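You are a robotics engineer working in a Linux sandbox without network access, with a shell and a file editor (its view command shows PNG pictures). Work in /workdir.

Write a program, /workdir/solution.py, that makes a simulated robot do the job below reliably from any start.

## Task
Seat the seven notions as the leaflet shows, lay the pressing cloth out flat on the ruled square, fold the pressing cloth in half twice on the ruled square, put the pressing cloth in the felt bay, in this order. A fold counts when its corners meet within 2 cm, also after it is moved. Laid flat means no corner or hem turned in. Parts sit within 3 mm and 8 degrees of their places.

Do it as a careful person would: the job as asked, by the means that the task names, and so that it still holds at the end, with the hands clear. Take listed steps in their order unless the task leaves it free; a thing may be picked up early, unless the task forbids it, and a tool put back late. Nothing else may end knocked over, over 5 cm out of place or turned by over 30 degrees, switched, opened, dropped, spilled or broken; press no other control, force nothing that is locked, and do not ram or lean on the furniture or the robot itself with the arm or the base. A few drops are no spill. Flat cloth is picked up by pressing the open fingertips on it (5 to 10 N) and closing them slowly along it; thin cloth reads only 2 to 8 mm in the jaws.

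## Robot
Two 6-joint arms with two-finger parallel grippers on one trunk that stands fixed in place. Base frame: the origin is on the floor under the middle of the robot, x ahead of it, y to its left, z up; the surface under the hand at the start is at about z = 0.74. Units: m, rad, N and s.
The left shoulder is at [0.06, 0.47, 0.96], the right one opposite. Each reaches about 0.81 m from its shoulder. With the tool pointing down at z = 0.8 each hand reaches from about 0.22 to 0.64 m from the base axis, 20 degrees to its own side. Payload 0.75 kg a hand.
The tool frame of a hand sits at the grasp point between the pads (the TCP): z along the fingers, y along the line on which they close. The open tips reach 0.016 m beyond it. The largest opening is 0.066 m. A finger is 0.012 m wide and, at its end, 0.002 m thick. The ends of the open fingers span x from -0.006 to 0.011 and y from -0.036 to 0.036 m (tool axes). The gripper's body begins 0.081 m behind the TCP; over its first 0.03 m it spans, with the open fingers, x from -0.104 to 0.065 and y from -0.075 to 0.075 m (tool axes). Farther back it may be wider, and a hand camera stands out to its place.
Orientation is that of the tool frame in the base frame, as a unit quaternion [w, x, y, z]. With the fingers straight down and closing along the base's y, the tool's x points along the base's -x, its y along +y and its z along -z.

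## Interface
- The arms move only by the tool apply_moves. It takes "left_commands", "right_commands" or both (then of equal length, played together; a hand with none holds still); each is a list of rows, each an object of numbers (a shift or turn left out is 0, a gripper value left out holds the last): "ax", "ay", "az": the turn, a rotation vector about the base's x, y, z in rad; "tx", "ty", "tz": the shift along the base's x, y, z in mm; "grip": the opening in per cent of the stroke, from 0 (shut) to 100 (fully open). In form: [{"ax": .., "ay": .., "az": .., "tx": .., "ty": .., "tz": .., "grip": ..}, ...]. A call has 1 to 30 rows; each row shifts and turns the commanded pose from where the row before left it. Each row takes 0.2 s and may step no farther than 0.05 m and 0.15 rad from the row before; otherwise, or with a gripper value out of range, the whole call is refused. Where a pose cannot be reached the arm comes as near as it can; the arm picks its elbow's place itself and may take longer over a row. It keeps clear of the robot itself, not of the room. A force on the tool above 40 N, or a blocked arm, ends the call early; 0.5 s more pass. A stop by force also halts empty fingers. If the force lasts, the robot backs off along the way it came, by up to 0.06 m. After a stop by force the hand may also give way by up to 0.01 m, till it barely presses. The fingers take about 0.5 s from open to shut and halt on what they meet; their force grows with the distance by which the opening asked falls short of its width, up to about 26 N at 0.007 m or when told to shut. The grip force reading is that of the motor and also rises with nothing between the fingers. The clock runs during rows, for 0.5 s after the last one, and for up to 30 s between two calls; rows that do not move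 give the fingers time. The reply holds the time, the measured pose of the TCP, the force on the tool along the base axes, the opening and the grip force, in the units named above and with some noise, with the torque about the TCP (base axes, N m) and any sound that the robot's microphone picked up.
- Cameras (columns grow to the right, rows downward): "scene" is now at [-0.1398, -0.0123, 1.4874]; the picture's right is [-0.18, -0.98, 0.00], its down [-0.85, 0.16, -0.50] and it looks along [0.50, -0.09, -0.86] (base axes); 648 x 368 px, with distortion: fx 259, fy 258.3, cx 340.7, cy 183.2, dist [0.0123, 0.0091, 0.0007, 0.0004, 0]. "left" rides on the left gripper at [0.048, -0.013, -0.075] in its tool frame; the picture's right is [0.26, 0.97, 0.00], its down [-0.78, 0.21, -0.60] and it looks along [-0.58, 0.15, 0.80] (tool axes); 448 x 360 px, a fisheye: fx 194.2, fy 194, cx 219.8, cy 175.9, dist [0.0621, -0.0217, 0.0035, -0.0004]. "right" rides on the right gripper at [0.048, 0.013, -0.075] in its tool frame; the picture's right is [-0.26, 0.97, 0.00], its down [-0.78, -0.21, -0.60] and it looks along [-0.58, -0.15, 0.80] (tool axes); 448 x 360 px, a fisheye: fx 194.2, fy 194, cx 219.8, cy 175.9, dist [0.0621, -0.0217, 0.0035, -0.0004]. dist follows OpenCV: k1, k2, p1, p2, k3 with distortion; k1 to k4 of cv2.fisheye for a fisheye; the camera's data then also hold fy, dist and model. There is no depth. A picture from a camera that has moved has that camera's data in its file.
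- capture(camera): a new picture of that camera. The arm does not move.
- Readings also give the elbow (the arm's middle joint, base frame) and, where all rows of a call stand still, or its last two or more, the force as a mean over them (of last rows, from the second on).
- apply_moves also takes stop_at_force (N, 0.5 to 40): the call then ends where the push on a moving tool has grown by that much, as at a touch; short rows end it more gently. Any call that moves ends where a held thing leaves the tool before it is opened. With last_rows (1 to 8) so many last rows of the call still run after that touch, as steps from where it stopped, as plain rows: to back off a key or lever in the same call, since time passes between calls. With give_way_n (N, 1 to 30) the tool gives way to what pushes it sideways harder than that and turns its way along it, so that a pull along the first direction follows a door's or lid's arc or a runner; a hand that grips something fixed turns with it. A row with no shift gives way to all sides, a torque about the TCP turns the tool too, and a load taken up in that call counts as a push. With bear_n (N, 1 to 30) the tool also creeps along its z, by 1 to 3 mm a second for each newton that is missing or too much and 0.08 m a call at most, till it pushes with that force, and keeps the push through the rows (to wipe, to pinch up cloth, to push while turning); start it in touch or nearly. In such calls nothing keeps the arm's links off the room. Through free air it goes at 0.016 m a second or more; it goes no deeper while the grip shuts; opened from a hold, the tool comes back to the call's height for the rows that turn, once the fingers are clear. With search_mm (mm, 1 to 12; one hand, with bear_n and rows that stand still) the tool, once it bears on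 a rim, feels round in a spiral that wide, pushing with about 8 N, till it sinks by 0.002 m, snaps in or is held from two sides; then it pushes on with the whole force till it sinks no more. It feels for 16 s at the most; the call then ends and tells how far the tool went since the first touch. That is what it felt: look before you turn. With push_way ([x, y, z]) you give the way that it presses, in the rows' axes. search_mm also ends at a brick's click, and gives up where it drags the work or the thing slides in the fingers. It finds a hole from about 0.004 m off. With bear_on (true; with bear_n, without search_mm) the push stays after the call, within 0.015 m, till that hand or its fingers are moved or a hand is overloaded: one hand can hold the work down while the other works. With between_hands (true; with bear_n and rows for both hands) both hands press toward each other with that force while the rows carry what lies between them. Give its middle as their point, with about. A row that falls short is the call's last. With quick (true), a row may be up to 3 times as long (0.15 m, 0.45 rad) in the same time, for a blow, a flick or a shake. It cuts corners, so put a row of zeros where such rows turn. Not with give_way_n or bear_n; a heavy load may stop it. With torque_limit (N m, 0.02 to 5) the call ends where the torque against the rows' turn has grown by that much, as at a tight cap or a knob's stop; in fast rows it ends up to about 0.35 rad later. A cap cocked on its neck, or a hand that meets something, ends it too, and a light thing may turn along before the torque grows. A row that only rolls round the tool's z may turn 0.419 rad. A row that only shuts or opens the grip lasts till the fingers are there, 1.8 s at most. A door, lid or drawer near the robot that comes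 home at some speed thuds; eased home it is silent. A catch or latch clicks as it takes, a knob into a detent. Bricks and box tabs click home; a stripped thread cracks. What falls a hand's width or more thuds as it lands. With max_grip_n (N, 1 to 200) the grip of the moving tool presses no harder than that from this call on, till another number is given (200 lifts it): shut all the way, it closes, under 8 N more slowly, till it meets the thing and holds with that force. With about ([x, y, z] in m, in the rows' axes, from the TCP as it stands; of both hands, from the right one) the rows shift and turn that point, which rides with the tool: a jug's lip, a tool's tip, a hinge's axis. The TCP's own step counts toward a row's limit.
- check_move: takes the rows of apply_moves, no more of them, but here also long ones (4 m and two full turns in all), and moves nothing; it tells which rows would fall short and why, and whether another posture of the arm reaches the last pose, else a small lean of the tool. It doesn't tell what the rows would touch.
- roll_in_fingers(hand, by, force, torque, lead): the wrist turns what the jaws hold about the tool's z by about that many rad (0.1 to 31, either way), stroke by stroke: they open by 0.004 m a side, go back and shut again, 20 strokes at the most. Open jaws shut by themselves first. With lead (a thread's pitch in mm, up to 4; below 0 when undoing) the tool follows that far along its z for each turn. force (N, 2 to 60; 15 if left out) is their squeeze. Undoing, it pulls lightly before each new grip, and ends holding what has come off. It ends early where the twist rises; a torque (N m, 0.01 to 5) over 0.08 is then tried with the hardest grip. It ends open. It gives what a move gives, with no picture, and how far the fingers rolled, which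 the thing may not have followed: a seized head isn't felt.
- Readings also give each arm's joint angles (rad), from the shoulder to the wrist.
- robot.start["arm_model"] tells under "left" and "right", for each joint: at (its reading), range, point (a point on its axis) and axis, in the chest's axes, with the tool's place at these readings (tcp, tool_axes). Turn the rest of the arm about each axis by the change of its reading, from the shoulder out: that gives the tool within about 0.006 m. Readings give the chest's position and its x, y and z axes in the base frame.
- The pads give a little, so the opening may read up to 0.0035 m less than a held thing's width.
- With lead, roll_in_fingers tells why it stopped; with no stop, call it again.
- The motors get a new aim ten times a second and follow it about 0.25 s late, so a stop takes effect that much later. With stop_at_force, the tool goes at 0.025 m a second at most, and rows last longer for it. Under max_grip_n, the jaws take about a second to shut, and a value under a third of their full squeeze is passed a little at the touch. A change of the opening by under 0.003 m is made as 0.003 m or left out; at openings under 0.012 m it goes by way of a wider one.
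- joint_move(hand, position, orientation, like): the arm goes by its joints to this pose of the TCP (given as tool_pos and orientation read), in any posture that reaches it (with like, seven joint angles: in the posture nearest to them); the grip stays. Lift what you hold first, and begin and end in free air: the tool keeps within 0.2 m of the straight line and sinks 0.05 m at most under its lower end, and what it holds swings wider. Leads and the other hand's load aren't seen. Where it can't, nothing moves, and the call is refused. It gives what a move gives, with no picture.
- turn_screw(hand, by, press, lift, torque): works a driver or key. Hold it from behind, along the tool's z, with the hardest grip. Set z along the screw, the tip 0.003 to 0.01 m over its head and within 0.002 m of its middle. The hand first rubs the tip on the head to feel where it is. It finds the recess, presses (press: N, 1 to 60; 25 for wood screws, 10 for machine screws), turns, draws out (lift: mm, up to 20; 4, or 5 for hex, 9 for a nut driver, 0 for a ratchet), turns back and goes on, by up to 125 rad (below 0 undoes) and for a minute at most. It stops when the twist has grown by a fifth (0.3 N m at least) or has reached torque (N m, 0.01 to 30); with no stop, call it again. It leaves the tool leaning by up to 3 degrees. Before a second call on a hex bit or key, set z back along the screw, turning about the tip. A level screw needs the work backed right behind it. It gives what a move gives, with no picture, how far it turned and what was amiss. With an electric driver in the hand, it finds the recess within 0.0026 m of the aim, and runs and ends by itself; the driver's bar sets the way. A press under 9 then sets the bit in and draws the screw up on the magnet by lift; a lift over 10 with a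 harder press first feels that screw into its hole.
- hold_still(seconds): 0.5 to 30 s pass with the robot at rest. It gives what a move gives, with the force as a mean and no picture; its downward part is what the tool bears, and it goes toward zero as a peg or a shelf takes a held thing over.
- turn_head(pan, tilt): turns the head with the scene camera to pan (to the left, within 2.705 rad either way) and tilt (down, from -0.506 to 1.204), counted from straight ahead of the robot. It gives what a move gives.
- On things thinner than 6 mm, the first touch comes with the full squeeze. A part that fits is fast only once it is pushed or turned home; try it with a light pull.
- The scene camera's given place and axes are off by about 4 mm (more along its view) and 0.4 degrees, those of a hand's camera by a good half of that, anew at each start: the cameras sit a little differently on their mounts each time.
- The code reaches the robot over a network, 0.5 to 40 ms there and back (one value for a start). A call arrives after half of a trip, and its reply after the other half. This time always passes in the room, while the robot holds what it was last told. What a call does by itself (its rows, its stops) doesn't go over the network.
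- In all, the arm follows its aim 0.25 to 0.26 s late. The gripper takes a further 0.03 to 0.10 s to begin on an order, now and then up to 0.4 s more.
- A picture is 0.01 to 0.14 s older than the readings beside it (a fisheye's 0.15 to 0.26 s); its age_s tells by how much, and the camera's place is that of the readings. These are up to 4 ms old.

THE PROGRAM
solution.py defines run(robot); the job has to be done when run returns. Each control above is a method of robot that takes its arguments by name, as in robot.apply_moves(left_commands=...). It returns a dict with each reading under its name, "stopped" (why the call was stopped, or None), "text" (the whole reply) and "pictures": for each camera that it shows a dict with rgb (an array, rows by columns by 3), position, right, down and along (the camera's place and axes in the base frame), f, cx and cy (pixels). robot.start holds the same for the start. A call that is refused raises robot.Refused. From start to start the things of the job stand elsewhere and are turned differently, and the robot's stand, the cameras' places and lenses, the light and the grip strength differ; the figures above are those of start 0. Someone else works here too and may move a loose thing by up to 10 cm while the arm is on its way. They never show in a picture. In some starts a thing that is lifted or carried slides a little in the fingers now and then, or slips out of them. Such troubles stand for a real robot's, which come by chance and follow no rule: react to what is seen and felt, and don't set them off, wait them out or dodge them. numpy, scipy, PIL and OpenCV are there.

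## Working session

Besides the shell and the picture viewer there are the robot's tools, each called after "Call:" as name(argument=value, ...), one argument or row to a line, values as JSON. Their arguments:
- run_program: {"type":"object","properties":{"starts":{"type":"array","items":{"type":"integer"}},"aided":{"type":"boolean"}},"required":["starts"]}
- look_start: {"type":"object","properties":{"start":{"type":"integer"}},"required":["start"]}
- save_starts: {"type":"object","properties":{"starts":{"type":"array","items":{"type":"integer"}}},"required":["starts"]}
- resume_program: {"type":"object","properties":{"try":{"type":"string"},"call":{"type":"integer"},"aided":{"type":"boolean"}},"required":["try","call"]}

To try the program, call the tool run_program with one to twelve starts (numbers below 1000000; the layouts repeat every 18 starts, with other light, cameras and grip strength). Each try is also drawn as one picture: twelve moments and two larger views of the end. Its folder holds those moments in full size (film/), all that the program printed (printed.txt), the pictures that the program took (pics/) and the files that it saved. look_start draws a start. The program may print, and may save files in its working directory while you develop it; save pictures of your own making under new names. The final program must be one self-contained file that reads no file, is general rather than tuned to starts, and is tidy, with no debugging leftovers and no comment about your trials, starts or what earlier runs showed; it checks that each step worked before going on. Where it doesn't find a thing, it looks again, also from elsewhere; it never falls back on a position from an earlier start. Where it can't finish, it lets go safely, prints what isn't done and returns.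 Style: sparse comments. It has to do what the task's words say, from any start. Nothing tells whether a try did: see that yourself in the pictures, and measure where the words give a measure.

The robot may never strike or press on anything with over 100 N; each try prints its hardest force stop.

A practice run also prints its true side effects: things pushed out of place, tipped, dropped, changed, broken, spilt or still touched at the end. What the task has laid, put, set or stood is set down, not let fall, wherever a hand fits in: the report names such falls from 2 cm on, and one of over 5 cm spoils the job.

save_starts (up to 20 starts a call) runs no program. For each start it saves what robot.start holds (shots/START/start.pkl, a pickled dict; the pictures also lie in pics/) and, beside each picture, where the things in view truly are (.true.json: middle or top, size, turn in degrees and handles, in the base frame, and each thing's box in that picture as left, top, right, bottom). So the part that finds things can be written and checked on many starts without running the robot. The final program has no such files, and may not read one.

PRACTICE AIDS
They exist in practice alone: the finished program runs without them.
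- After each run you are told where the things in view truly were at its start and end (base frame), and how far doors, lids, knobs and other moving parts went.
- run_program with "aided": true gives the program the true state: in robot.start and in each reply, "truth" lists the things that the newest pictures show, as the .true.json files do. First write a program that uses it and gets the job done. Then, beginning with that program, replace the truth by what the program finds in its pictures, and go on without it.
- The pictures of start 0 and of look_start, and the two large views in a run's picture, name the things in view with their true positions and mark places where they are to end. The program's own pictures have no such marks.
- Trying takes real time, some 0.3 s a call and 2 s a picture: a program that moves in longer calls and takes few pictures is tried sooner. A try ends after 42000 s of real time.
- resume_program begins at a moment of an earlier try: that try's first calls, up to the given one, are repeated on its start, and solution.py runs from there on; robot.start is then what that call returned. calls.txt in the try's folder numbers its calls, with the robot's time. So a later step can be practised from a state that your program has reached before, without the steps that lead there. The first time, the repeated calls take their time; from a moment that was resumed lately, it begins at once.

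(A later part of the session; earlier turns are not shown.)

View /workdir/view/a.png

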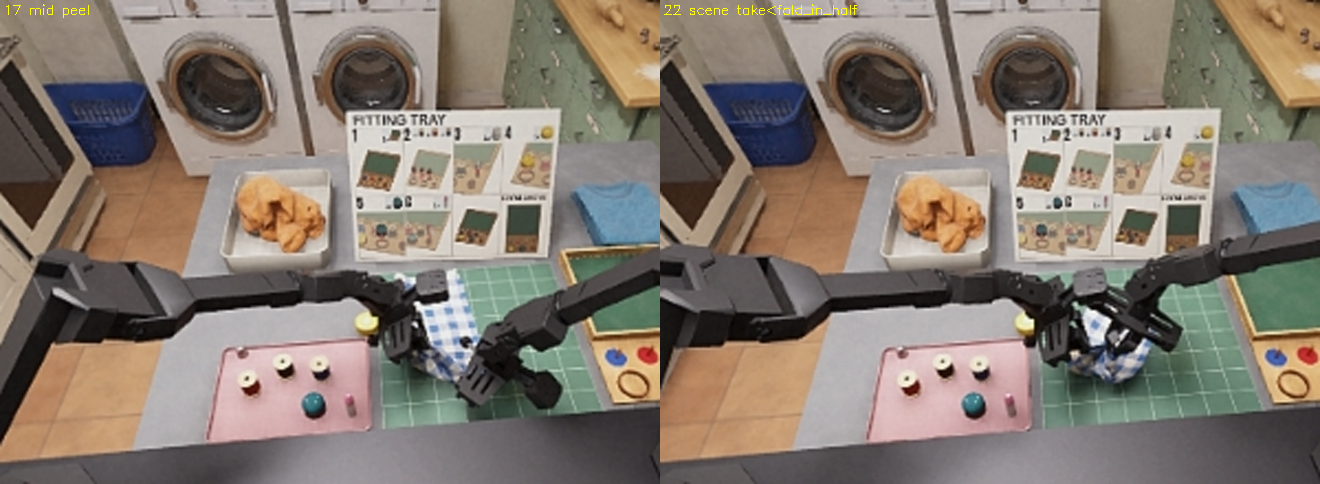

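```bash
cd /workdir; for r in 038 039 040 041 042 043 044 045 046 047; do echo "--- $r"; head -c 700 runs/${r}_start3/printed.txt | cut -c1-170 | head -5; done; for e in 24 25 26 27 28 29; do echo "--- e$e"; tail -n 12 e$e.py | cut -c1-200 | grep -v "^def body\|resume(" | head -9; done
```

```text
--- 038
gap 0.030666536801582354 [np.float64(0.02258110381871392), np.float64(0.02061513032381196)]
9 pinch left [-140.  140.    4.] yaw -90 lean 32 drift [ 2. -1. 17.] w 0.0024 True
9 pinch right [-140.   31.    4.] yaw 90 lean 32 drift [-1.  1. 19.] w 0.002 True
True
10 mid [[128, -9, 4], [138, 6, 2], [-143, -5, 31], [-142, 19, 20]] 0.48 0.781 [0.0024, 0.002]
--- 039
lean 0.78 gap 0.018884634631002668 [np.float64(0.058812896064132154), np.float64(0.06154901419672144)]
12 pinch left [-146.  147.    5.] yaw -135 lean 45 drift [ 1. -6. 23.] w 0.0014 True
12 pinch right [-141.   11.    5.] yaw 135 lean 45 drift [-2.  4. 21.] w 0.0014 True
True
13 mid [[134, 5, 4], [140, 19, 2], [-142, 14, 35], [-164, 34, 1]] 0.5 0.775 [0.0014, 0.0014]
--- 040
12 pinch left [-138.  141.    1.] yaw 0 lean 6 drift [-2.  2.  6.] w 0.0024 True
14 mid [[144, 1, 4], [152, 15, 2], [-141, 11, 17], [-148, 16, 1]] 0.51 0.765 [0.0024, 0.0]
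0.03938053908574892
   [call 19 stop] stopped in row 6 (right hand): the held thing left the tool; the commanded pose is now the measured one []
21 pinch right [-138.   30.    4.] yaw 90 lean 29 drift [ 3. -2. 19.] w 0.0017 True
--- 041
12 pinch left [  1. 137.   4.] yaw -87 lean 29 drift [-3. -1. 15.] w 0.002 True
12 pinch right [ 7. 29.  4.] yaw 93 lean 29 drift [ 1.  1. 21.] w 0.002 True
True
13 mid [[122, -15, 4], [126, 1, 2], [-107, -7, 14], [-131, 14, 1]] 0.45 0.775 [0.002, 0.002]
16 mid [[90, -19, 49], [96, -3, 47], [54, 12, 62], [70, 46, 26]] 0.11 0.929 [0.002, 0.002]
--- 042
12 pinch left [ -4. 142.   2.] yaw -92 lean 9 drift [ 1.  1. 17.] w 0.0 False
12 pinch right [ -14. -123.    2.] yaw 88 lean 9 drift [ 2.  0. 21.] w 0.0017 False
False
13 mid [[157, 137, 5], [-122, 160, 19], [-144, -133, 1], [114, -160, 1]] 0.92 0.776 [0.0, 0.0017]
16 mid [[163, 74, 3], [-113, 6, 20], [35, -161, 40], [31, -163, 43]] 0.5 0.929 [0.0, 0.0017]
--- 043
12 pinch left [-139.  142.    2.] yaw 90 lean 9 drift [-1. -1. 19.] w 0.002 True
12 pinch right [-138.   28.    2.] yaw -90 lean 9 drift [-1. -0. 19.] w 0.0017 True
True
13 mid [[135, 1, 4], [144, 16, 2], [-149, 5, 7], [-161, 25, 1]] 0.51 0.783 [0.002, 0.0017]
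16 mid [[139, 3, 4], [148, 16, 3], [118, 7, 16], [18, 91, 22]] 0.26 0.777 [0.002, 0.0017]
--- 044
[0.4 1.2 0.6] [ 0.2 -0.1 -0.2]
13 mid [[144, -4, 4], [152, 9, 2], [-144, 6, 16], [-156, 18, 1]] 0.52 0.756 [0.0, 0.0354]
[-3.1  1.7  0.1] [-0.1  0.3 -0.1]
17 mid [[139, -5, 4], [148, 8, 2], [-146, 9, 16], [-150, 25, 1]] 0.52 0.756 [0.0, 0.0262]
[0.4 2.5 0.4] [ 0.2 -0.2 -0.4]
--- 045
   [call 11 stop] stopped in row 4 (left hand): the held thing left the tool; the commanded pose is now the measured one []
13 pinch left [-139.  142.    3.] yaw 90 lean 12 drift [-4.  1. 17.] w 0.0017 True
13 pinch right [-138.   41.    3.] yaw -90 lean 12 drift [ 2.  1. 20.] w 0.0014 True
True
14 mid [[134, 7, 4], [142, 22, 2], [-148, 4, 3], [-162, 25, 1]] 0.49 0.781 [0.0017, 0.0014]
--- 046
left False [-0.3  0.1 -0.9] [ 0.2  0.2 -0. ]
right True [-0.5 -0.7 -0.4] [-0.  0.  0.]
left False [ 0.   0.2 -0.3] [-0.1  0.1 -0. ]
right True [-0.  -0.  -0.3] [-0. -0.  0.]
20 pinch left [-139.  142.    3.] yaw 90 lean 12 drift [ 1. -1. 20.] w 0.002 True
--- 047
bare [2.4 0.9 0.9 0.9 0.9] [ 1.  -0.9 19.8]
two [3.  2.6 2.5 2.5 2.5] [ 5.2  4.9 23.9]
bare [1.1 1.1 1.1 1.1 1.1] [-0.7 -2.7 33.3]
two [2.8 2.6 2.7 2.6 2.6] [-0.7  5.1 25.6]
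   [call 55 stop] None ["right hand out of reach, approached as far as the arm can: row 1 (row 1: the arm would meet the robot's body; short by 0.006 m and 0.017 rad)"]
--- e24
            l=ln+k*(unit(heading(a.outward(p))[:2])*max(lean,length(need))-ln); R_=tool_axes(bearing(hm[a]),l); P=Pose(p-R_@[0,0,TIP],R_)
            if a.reaches(P): break
        return P
    for st in ([(0.15,0.055),(0.45,0.11),(0.55,0.11)],[(0.8,0.06)],[(1,0.022),(1,0.015)]):
        print('gap',clearance(at(L,*st[-1]),0.04,[Solid(at(R,*st[-1]),*BODY)]))
        rig.move({a:[at(a,*s) for s in st] for a in rig.arms},0.012); DEV('mid')
    rig.let_go(rig.arms,0.04); DEV('mid'); lift(rig,L,R); rig.park(R)
    closeup(rig,L,far[L].p,'folded'); rig.park(L); closeup(rig,R,far[R].p,'folded')
    rig.park(L,R); DEV('laid'); mark(rig,'folded')
--- e25
    def at(t,z):
        return holding({a:at_height(start[a]+(end[a]-start[a])*t,TABLE+z) for a in rig.arms},{a:yaw[a]+a.side*2*skew*t*swing for a in rig.arms})
    for st in ([(0.15,0.055),(0.3,0.09),(0.45,0.115),(0.55,0.115)],[(0.7,0.085),(0.8,0.06)],[(1,0.022),(1,drop)]):
        P=[at(*s) for s in st]
        rig.move({a:[p[a] for p in P] for a in rig.arms},0.012); DEV('mid')
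    print([(1e3*m.local(a.pose([0,0,TIP]))).round() for a in rig.arms],[np.degrees(yaw_and_lean(a.pose.R)[1]).round() for a in rig.arms])
    rig.let_go(rig.arms,0.03); DEV('mid'); lift(rig,L,R); rig.park(R)
    closeup(rig,L,far[L].p,'folded'); rig.park(L); closeup(rig,R,far[R].p,'folded')
    rig.park(L,R); DEV('laid'); mark(rig,'folded')
--- e26
    def at(t,z):
        return holding({a:at_height(start[a]+(end[a]-start[a])*t,TABLE+z) for a in rig.arms},yaw)
    for st in ([(0.15,0.055),(0.3,0.09),(0.45,0.115),(0.55,0.115)],[(0.7,0.085),(0.8,0.06)],[(1,0.022),(1,drop)]):
        P=[at(*s) for s in st]
        rig.move({a:[p[a] for p in P] for a in rig.arms},0.012); DEV('mid')
    print([(1e3*m.local(a.pose([0,0,TIP]))).round() for a in rig.arms],[np.degrees(yaw_and_lean(a.pose.R)[1]).round() for a in rig.arms])
    rig.let_go(rig.arms,0.03); DEV('mid'); lift(rig,L,R); rig.park(R)
    closeup(rig,L,far[L].p,'folded'); rig.park(L); closeup(rig,R,far[R].p,'folded')
    rig.park(L,R); DEV('laid'); mark(rig,'folded')
--- e27
        if apart(poses,width)>0.015 and all(a.reaches(poses[a]) for a in rig.arms): break
    hover(rig,poses); print(pinch(rig,poses,width)); DEV('mid')
    def at(x,z,pitch=0):
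        return holding({a:at_height(start[a]+[x,0,0],TABLE+z) for a in rig.arms},yaw,pitch)
    for st in ([(0.2*x0,0.06),(x0,0.175)],[(x0+way*0.03,0.135),(x0+way*0.08,0.085)],[(x0+way*0.15,0.035,0.2),(x0+way*0.18,0.015,0.3),(x0+way*0.19,0.008,0.3)]):
        P=[at(*s) for s in st]
        rig.move({a:[p[a] for p in P] for a in rig.arms},0.012); rig.pause(); DEV('mid')
    rig.let_go(rig.arms,0.03); DEV('mid'); lift(rig,L,R)
    rig.park(L,R); DEV('laid'); mark(rig,'folded')
--- e28
        if apart(poses,width)>0.015 and all(a.reaches(poses[a]) for a in rig.arms): break
    hover(rig,poses); print(pinch(rig,poses,width)); DEV('mid')
    def at(x,z,pitch=0):
        return holding({a:at_height(start[a]+[x,0,0],TABLE+z) for a in rig.arms},yaw,pitch)
    for st in ([(0.2*x0,0.06),(x0,0.175)],[(x0+way*0.03,0.135),(x0+way*0.08,0.085)],[(x0+way*0.15,0.035,0.2),(x0+way*0.18,0.015,0.3),(x0+way*0.19,0.008,0.3)]):
        P=[at(*s) for s in st]
        rig.move({a:[p[a] for p in P] for a in rig.arms},0.012); rig.pause(); DEV('mid')
    rig.let_go(rig.arms,0.03); DEV('mid'); lift(rig,L,R)
    rig.park(L,R); DEV('laid'); mark(rig,'folded')
--- e29
        rig.move({a:[p[a] for p in P] for a in rig.arms},0.012); DEV('mid')
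    print([(1e3*m.local(a.pose([0,0,TIP]))).round() for a in rig.arms],[np.degrees(yaw_and_lean(a.pose.R)[1]).round() for a in rig.arms])
    W=np.array([0.006,0.012,0.018,0.024,0.024]); P=[at(1,drop,w/2) for w in W]
    rig.play({a:[p[a] for p in P] for a in rig.arms},dict.fromkeys(rig.arms,W)); rig.let_go(rig.arms,0.024); DEV('mid')
    P=[at(1,drop+z,0.012+x) for x,z in ((0.003,0.004),(0.01,0.009),(0.02,0.01),(0.032,0.006),(0.04,0.004))]
    rig.move({a:[p[a] for p in P] for a in rig.arms},0.005); DEV('mid')
    lift(rig,L,R); rig.park(R)
    closeup(rig,L,far[L].p,'folded'); rig.park(L); closeup(rig,R,far[R].p,'folded')
    rig.park(L,R); DEV('laid'); mark(rig,'folded')
```

```bash
cd /workdir; python3 - <<'E'
s=open('/workdir/src/h_fold.py').read()
a=s.index("class Grip:"); b=s.index("    def at(self")
s=s[:a]+'''class Grip:
    """How a hand takes a near corner to a far one.

    Its middle is depth from the near hem and inset from the side; its jaws are skewed against the hem;
    it ends short of the far hem.
    """

    def __init__(self, arm, near, far, depth, inset, skew, opening, short, reverse=False):
        self.arm, self.near, self.far, self.reverse = arm, near, far, reverse
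        self.depth, self.inset, self.skew, self.opening, self.short = depth, inset, skew, opening, short
        self.ahead, self.across = near.hems[::-arm.side]

    def closing(self, part=0.0):
        return turn(UP * self.arm.side * self.skew * (1 - 2 * np.clip(part, 0, 1))) @ self.ahead

    def facing(self):
        return -1 if self.reverse else 1

    def yaw(self, part=0.0):
        return bearing(self.closing(part)) - self.arm.side * self.facing() * np.pi / 2

    def place(self, part=0.0):
        start = self.near.p + self.depth * self.ahead + self.inset * self.across
        end = self.far.p + np.array([self.inset, self.short]) @ self.far.hems[::-self.arm.side]
        return start + (end - start) * part

    def pose(self, least_lean=0.0):
        for lean in np.arange(least_lean, 0.72, 0.03):
            pose = touching(self.place(), self.yaw(), self.facing() * lean)
            if self.arm.reaches(pose):
                break
        return pose

    def aim(self, rig):
        hover(rig, {self.arm: self.pose()})
        seen = ClothMap(look_on_mat(rig, self.arm), rig.mat, 0.001).square_corner(self.near, 0.012)
        if seen is not None and length(seen.p - self.near.p) < 0.02:
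            self.near = Corner(seen.p, self.near.hems)


class Fold:
    """Takes the near hem in both hands and lays it on the far one."""

    def __init__(self, rig, corners, left, right):
        self.rig = rig
        self.grips = [Grip(rig.left, corners[0], corners[3], *left), Grip(rig.right, corners[1], corners[2], *right)]

'''+s[b:]
a=s.index("    def take(self"); b=s.index("        if not all(holds_cloth(arm) for arm in rig.arms):\n            return False\n        self.carry((0.22")
s=s[:a]+'''    def take(self, layered):
        rig = self.rig
        for grip in self.grips:
            arm = grip.arm
            grip.aim(rig)
            if not press(rig, {arm: grip.pose()}, {arm: grip.opening}):
                return False
            if layered and arm is rig.right:
                self.peel()
            shut_slowly(rig, arm)
            if layered and arm is rig.left:
                R = tool_axes(grip.yaw(0.25), [0, -0.55])
                rig.move({arm: Pose(grip.place() + UP * 0.012 - R @ [0, 0, TIP], R)}, 0.009)
'''+s[b:]
open('/workdir/src/h_fold.py','w').write(s)
s=open('/workdir/src/b_robot.py').read()
s=s.replace("BODY = np.array([[[-0.04, -0.075, -0.21], [0.04, 0.075, -0.081]], [[-0.107, -0.04, -0.21], [0.062, 0.04, -0.07]]])",
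"BODY = np.array([[[-0.04, -0.075, -0.12], [0.04, 0.075, -0.081]], [[-0.04, -0.04, -0.23], [0.062, 0.04, -0.065]],\n                 [[-0.107, -0.035, -0.18], [0, 0.035, -0.095]]])")
open('/workdir/src/b_robot.py','w').write(s)
E
./p.sh e40.py 053 'TRIES=[((0.016,0.016,0.785,0.05,0.016),(0.005,0.013,0,0.032,0.018,True))];PEEL=(0.8,0.5,0.0);DROP=0.016'
```

```text
(no output)
```

Call:
resume_program(
  try="053_start3",
  call=265,
  aided=true,
)

```text
start 3: the program ran to its end; ended at 506 s after 39 calls; force stops 0; side effects: none; picture: runs/062_start3/film.png
truly, at the start (base frame, m): blue cotton reel middle [0.334, 0.115, 0.764], turned -46.0 degrees; red cotton reel middle [0.315, 0.236, 0.764], turned -20.0 degrees; black cotton reel middle [0.345, 0.179, 0.764], turned -22.0 degrees; tailors thimble middle [0.392, 0.263, 0.755], turned -48.0 degrees; round tape measure middle [0.455, 0.065, 0.751], turned -150.0 degrees; little pincushion middle [0.266, 0.125, 0.763], turned 104.0 degrees; chalk pen middle [0.252, 0.062, 0.776], turned -48.0 degrees; pressing cloth middle [0.52, 0.241, 0.756], its own corners [[0.473, 0.346, 0.741], [0.46, 0.2, 0.74], [0.578, 0.187, 0.741], [0.589, 0.336, 0.741]], 30% lying open; ruled square top [0.4, -0.18, 0.74], turned -90.0 degrees; felt bay top [0.475, -0.515, 0.748], turned -90.0 degrees; pink notions tray middle [0.312, 0.165, 0.746], turned -90.0 degrees; leaflet middle [0.701, -0.163, 0.873], turned -93.0 degrees; wooden fitting tray middle [0.41, -0.515, 0.758], turned -90.0 degrees
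truly, at the end (base frame, m): blue cotton reel middle [0.334, 0.115, 0.764], turned -46.0 degrees; red cotton reel middle [0.315, 0.236, 0.764], turned -20.0 degrees; black cotton reel middle [0.345, 0.179, 0.764], turned -22.0 degrees; tailors thimble middle [0.392, 0.263, 0.755], turned -48.0 degrees; round tape measure middle [0.439, 0.031, 0.751], turned 166.0 degrees; little pincushion middle [0.266, 0.125, 0.763], turned 104.0 degrees; chalk pen middle [0.252, 0.062, 0.776], turned -48.0 degrees; pressing cloth middle [0.409, -0.098, 0.744], its own corners [[0.569, -0.161, 0.744], [0.554, -0.167, 0.741], [0.263, -0.166, 0.741], [0.267, -0.162, 0.741]], 49% lying open; ruled square top [0.4, -0.18, 0.74], turned -90.0 degrees; felt bay top [0.475, -0.515, 0.748], turned -90.0 degrees; leaflet middle [0.701, -0.163, 0.873], turned -93.0 degrees; wooden fitting tray middle [0.41, -0.515, 0.758], turned -90.0 degrees; pink notions tray middle [0.312, 0.165, 0.746], turned -90.0 degrees; folded blue t-shirt middle [0.715, -0.566, 0.75], turned -91.0 degrees; folded blue t-shirt middle [0.705, -0.57, 0.771], turned -89.0 degrees; mending basket middle [0.745, 0.215, 0.767], turned -90.0 degrees
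   tip [-125.0, 143.0] True
   tip [-132.0, 25.0] True
apart 0.02165523539670179
25 mid peel [[174, 16, 4], [158, 10, 1], [-98, 53, 7], [-86, 57, 4]] 0.37 0.83 [0.0017, 0.032]
31 mid open [[169, 19, 4], [154, 13, 1], [-137, 15, 1], [-133, 18, 1]] 0.49 0.769 [0.0296, 0.0299]
False
38 held folded [169, 19, 4] 0.49
39 laid [[169, 19, 4], [154, 13, 1], [-137, 14, 1], [-133, 18, 1]] 0.49 0.769 [0.0296, 0.066]
gaps {'01': (16, 16), '23': (6, 6)}
== call 39 t 505.5 folded
```

```bash
cd /workdir; python3 hw.py 062 held
```

```text
(no output)
```

View /workdir/view/a.png

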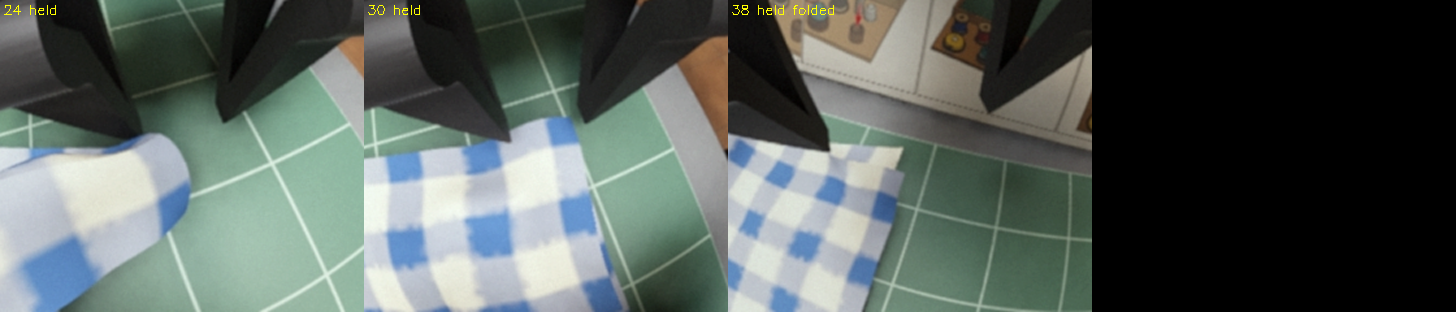

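```bash
cd /workdir && ls && wc -l src/*.py && cat src/a_geometry.py
```

```text
all.sh
both.sh
build.py
common.py
cs.py
cu.py
dev.py
devhook.py
e.py
e1.py
e10.py
e11.py
e12.py
e13.py
e14.py
e15.py
e16.py
e17.py
e18.py
e19.py
e2.py
e20.py
e21.py
e22.py
e23.py
e24.py
e25.py
e26.py
e27.py
e28.py
e29.py
e3.py
e30.py
e31.py
e32.py
e33.py
e34.py
e35.py
e36.py
e37.py
e38.py
e39.py
e4.py
e40.py
e5.py
e6.py
e7.py
e8.py
e9.py
ep.py
fs.py
geo.py
hv.py
hw.py
kin.py
matfit.py
mont.py
p.sh
pics
plot.py
pnp0.pkl
pnp5.pkl
runs
sh.py
sheet.py
shots
solution.py
src
start0
t1.py
t_cloth.py
t_finger.py
t_hand.py
t_lim.py
view
x.sh
zs.py
  269 src/a_geometry.py
  269 src/b_robot.py
  144 src/c_mat.py
  159 src/d_cloth_sight.py
  256 src/g_cloth.py
  172 src/h_fold.py
 1269 total
"""Seats the notions in the fitting tray, then spreads, folds and stows the pressing cloth."""
import copy
import itertools

import cv2
import numpy as np
from scipy import ndimage, optimize
from scipy.spatial.transform import Rotation

TABLE = 0.74
UP = np.array([0.0, 0.0, 1.0])
DOWN = np.diag([-1.0, 1.0, -1.0])


class Failed(Exception):
    pass


def unit(v):
    v = np.asarray(v, float)
    return v / (np.linalg.norm(v, axis=-1, keepdims=True) + 1e-12)


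def length(v):
    return np.linalg.norm(v, axis=-1)


def turn(rotvec):
    return cv2.Rodrigues(np.asarray(rotvec, float))[0]


def turn_between(a, b):
    return Rotation.from_matrix(b @ a.T).as_rotvec()


def heading(angle):
    return np.stack([np.cos(angle), np.sin(angle), np.zeros_like(angle)], -1)


def bearing(v):
    return np.arctan2(v[1], v[0])


def wrap(angle, period=2 * np.pi):
    return (angle + period / 2) % period - period / 2


def at_height(p, z):
    return np.array([p[0], p[1], z])


class Pose:
    def __init__(self, p, R):
        self.p, self.R = np.array(p, float), np.array(R, float)

    def __call__(self, local):
        return np.asarray(local, float) @ self.R.T + self.p

    def local(self, world):
        return (np.asarray(world, float) - self.p) @ self.R

    def __mul__(self, other):
        return Pose(self(other.p), self.R @ other.R)

    def inverse(self):
        return Pose(-self.p @ self.R, self.R.T)

    def nudged(self, twist):
        return Pose(self.p + twist[:3], turn(twist[3:]) @ self.R)

    def shifted(self, shift):
        return Pose(self.p + shift, self.R)

    def twist_to(self, other):
        return np.r_[other.p - self.p, turn_between(self.R, other.R)]


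def flat_pose(x, y, yaw, z=TABLE):
    return Pose([x, y, z], turn(UP * yaw))


class Solid:
    """A block whose upright edges are rounded, up to being a cylinder."""

    def __init__(self, pose, low, high, rounding=0.0):
        self.pose = pose * Pose(np.add(low, high) / 2, np.eye(3))
        self.half, self.rounding = np.subtract(high, low) / 2, rounding

    def gap(self, points):
        def outside(d):
            return length(np.maximum(d, 0)) + np.minimum(d.max(-1), 0)

        d = np.abs(self.pose.local(points)) - self.half
        return outside(np.stack([outside(d[..., :2] + self.rounding) - self.rounding, d[..., 2]], -1)).min()


def post(foot, radius, height):
    return Solid(Pose(foot, np.eye(3)), [-radius, -radius, -0.05], [radius, radius, height], radius)


def lattice(*axes):
    return np.array(list(itertools.product(*axes)), float)


class View:
    """One picture with its lens and the camera's pose."""

    def __init__(self, picture, gains=1.0):
        self.rgb = (np.asarray(picture["rgb"])[..., :3] * gains).astype(np.float32)
        u, _, v = np.linalg.svd(np.array([picture["right"], picture["down"], picture["along"]], float).T)
        self.pose = Pose(picture["position"], u @ v)
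        self.focal = np.array([picture["f"], picture["fy"]], float)
        self.centre = np.array([picture["cx"], picture["cy"]], float)
        self.dist = np.array(picture["dist"], float)
        self.fisheye = picture["model"] == "fisheye"

    def placed(self, pose):
        view = copy.copy(self)
        view.pose = pose
        return view

    def pixel(self, q):
        x, y, z, k = q[..., 0], q[..., 1], q[..., 2], self.dist
        if self.fisheye:
            r = np.hypot(x, y) + 1e-12
            t = np.arctan2(r, z)
            s = t * t
            d = t * (1 + s * (k[0] + s * (k[1] + s * (k[2] + s * k[3])))) / r
            u, v = x * d, y * d
        else:
            z = np.maximum(z, 0.02)
            x, y = x / z, y / z
            s = x * x + y * y
            d = 1 + s * (k[0] + s * (k[1] + s * k[4]))
            u = x * d + 2 * k[2] * x * y + k[3] * (s + 2 * x * x)
            v = y * d + k[2] * (s + 2 * y * y) + 2 * k[3] * x * y
        return np.stack([u, v], -1) * self.focal + self.centre

    def project(self, points):
        return self.pixel(self.pose.local(points))

    def ray(self, uv):
        m, k = (np.asarray(uv, float) - self.centre) / self.focal, self.dist
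        if self.fisheye:
            d = length(m) + 1e-12
            t = d
            for _ in range(8):
                s = t * t
                t = d / (1 + s * (k[0] + s * (k[1] + s * (k[2] + s * k[3]))))
            q = np.concatenate([m * (np.sin(t) / d)[..., None], np.cos(t)[..., None]], -1)
        else:
            q = np.concatenate([m, np.ones(m.shape[:-1] + (1,))], -1)
            for _ in range(6):
                q[..., :2] -= (self.pixel(q) - uv) / self.focal
        return unit(q) @ self.pose.R.T

    def on_level(self, uv, z):
        ray = self.ray(uv)
        return self.pose.p + ray * ((z - self.pose.p[2]) / ray[..., 2])[..., None]


def sample(image, uv):
    flat = np.asarray(uv, np.float32).reshape(-1, 2)
    width = 1024
    padded = np.zeros((-(-len(flat) // width) * width, 2), np.float32)
    padded[:len(flat)] = flat
    values = cv2.remap(image, padded.reshape(-1, width, 2), None, cv2.INTER_LINEAR)
    return values.reshape((-1,) + image.shape[2:])[:len(flat)].reshape(np.shape(uv)[:-1] + image.shape[2:])


def blur(image, sigma):
    return cv2.GaussianBlur(np.asarray(image, np.float32), (0, 0), sigma)


def disc(radius):
    return cv2.getStructuringElement(cv2.MORPH_ELLIPSE, (2 * radius + 1, 2 * radius + 1))


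class Plan:
    """A level raster seen from above: rows run along x, columns along y."""

    def __init__(self, xs, ys, cell, z=TABLE):
        self.origin, self.cell, self.z = np.array([xs[0], ys[0]]), cell, z
        x, y = np.meshgrid(np.arange(xs[0], xs[1], cell), np.arange(ys[0], ys[1], cell), indexing="ij")
        self.points = np.stack([x, y, np.full_like(x, z)], -1)

    def draw(self, view, image=None):
        return sample(view.rgb if image is None else image, view.project(self.points))

    def index(self, points):
        return ((np.asarray(points)[..., :2] - self.origin) / self.cell)[..., ::-1]

    def point(self, index):
        xy = np.asarray(index, float)[..., ::-1] * self.cell + self.origin
        return np.concatenate([xy, np.full(xy.shape[:-1] + (1,), self.z)], -1)


def segment(a, b, count):
    a, b = np.array(a, float), np.array(b, float)
    points = a + (b - a) * ((np.arange(count) + 0.5) / count)[:, None]
    return points, np.tile(unit(b - a), (count, 1))


def circle(centre, radius, count):
    angles = (np.arange(count) + 0.5) * 2 * np.pi / count
    return np.array(centre, float) + radius * heading(angles), heading(angles + np.pi / 2)


def joined(curves):
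    return tuple(np.concatenate(part) for part in zip(*curves))


class Fit:
    """Moves a model's curves onto the peaks of a response that is searched across them.

    curves(x) gives pixels and pixels a little farther along; response(uv) rates profiles,
    which run to the right of the curves as the picture shows them.
    """

    def __init__(self, curves, response, spread, spans, start=None, least=0.04, noise=0.3):
        prior = np.diag(1 / np.square(spread))
        self.x = np.zeros(len(spread)) if start is None else np.array(start, float)
        self.info = prior * 0
        for span in spans:
            uv, ahead = curves(self.x)
            normal = unit(ahead - uv)[:, ::-1] * [-1, 1]
            steps = np.arange(-span - 3, span + 3.01, 0.5)
            offset, self.strength = self.peaks(response(uv[:, None] + normal[:, None] * steps[:, None]), steps, span)
            found = self.strength > least
            aim = (uv * normal).sum(1) + offset
            for _ in range(3):
                miss = (curves(self.x)[0] * normal).sum(1) - aim
                slope = np.stack([((curves(self.x + 1e-5 * e)[0] * normal).sum(1) - aim - miss) / 1e-5
                                  for e in np.eye(len(spread))], 1)
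                weight = found / (1 + (miss / max(0.5, span / 4)) ** 2) ** (1 if span > 3 else 2) / noise ** 2
                self.info = slope.T @ (slope * weight[:, None])
                self.x = self.x - np.linalg.solve(self.info + prior, slope.T @ (weight * miss) + prior @ self.x)
        self.miss = np.where(found, (curves(self.x)[0] * normal).sum(1) - aim, np.inf)
        self.good = np.abs(self.miss) < 0.8
        self.sigma = np.sqrt(np.diag(np.linalg.inv(self.info + prior)))

    @staticmethod
    def peaks(profiles, steps, span):
        left, mid, right, steps = profiles[:, :-2], profiles[:, 1:-1], profiles[:, 2:], steps[1:-1]
        rating = np.where((mid >= left) & (mid >= right) & (np.abs(steps) <= span), mid, 0)
        best = (np.arange(len(mid)), np.argmax(rating * np.exp(-0.5 * (steps / span) ** 2), 1))
        bend = np.minimum(left[best] - 2 * mid[best] + right[best], -1e-9)
        return steps[best[1]] + np.clip(0.25 * (left[best] - right[best]) / bend, -0.5, 0.5), rating[best]


def rise(profiles):
    return 4 * ndimage.gaussian_filter1d(profiles, 2.0, axis=1, order=1, mode="nearest")


def descend(misses, x, step=0.1, rounds=8):
    """Damped least squares over unknowns of about unit size."""
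    miss, damping = misses(x), 0.01
    for _ in range(rounds):
        slope = np.stack([(misses(x + step * e) - miss) / step for e in np.eye(len(x))], 1)
        for _ in range(4):
            trial = x - np.linalg.solve(slope.T @ slope + damping * np.eye(len(x)), slope.T @ miss)
            after = misses(trial)
            if after @ after < miss @ miss:
                x, miss, damping = trial, after, damping / 3
                break
            damping *= 6
        else:
            break
    return x, miss @ miss
```

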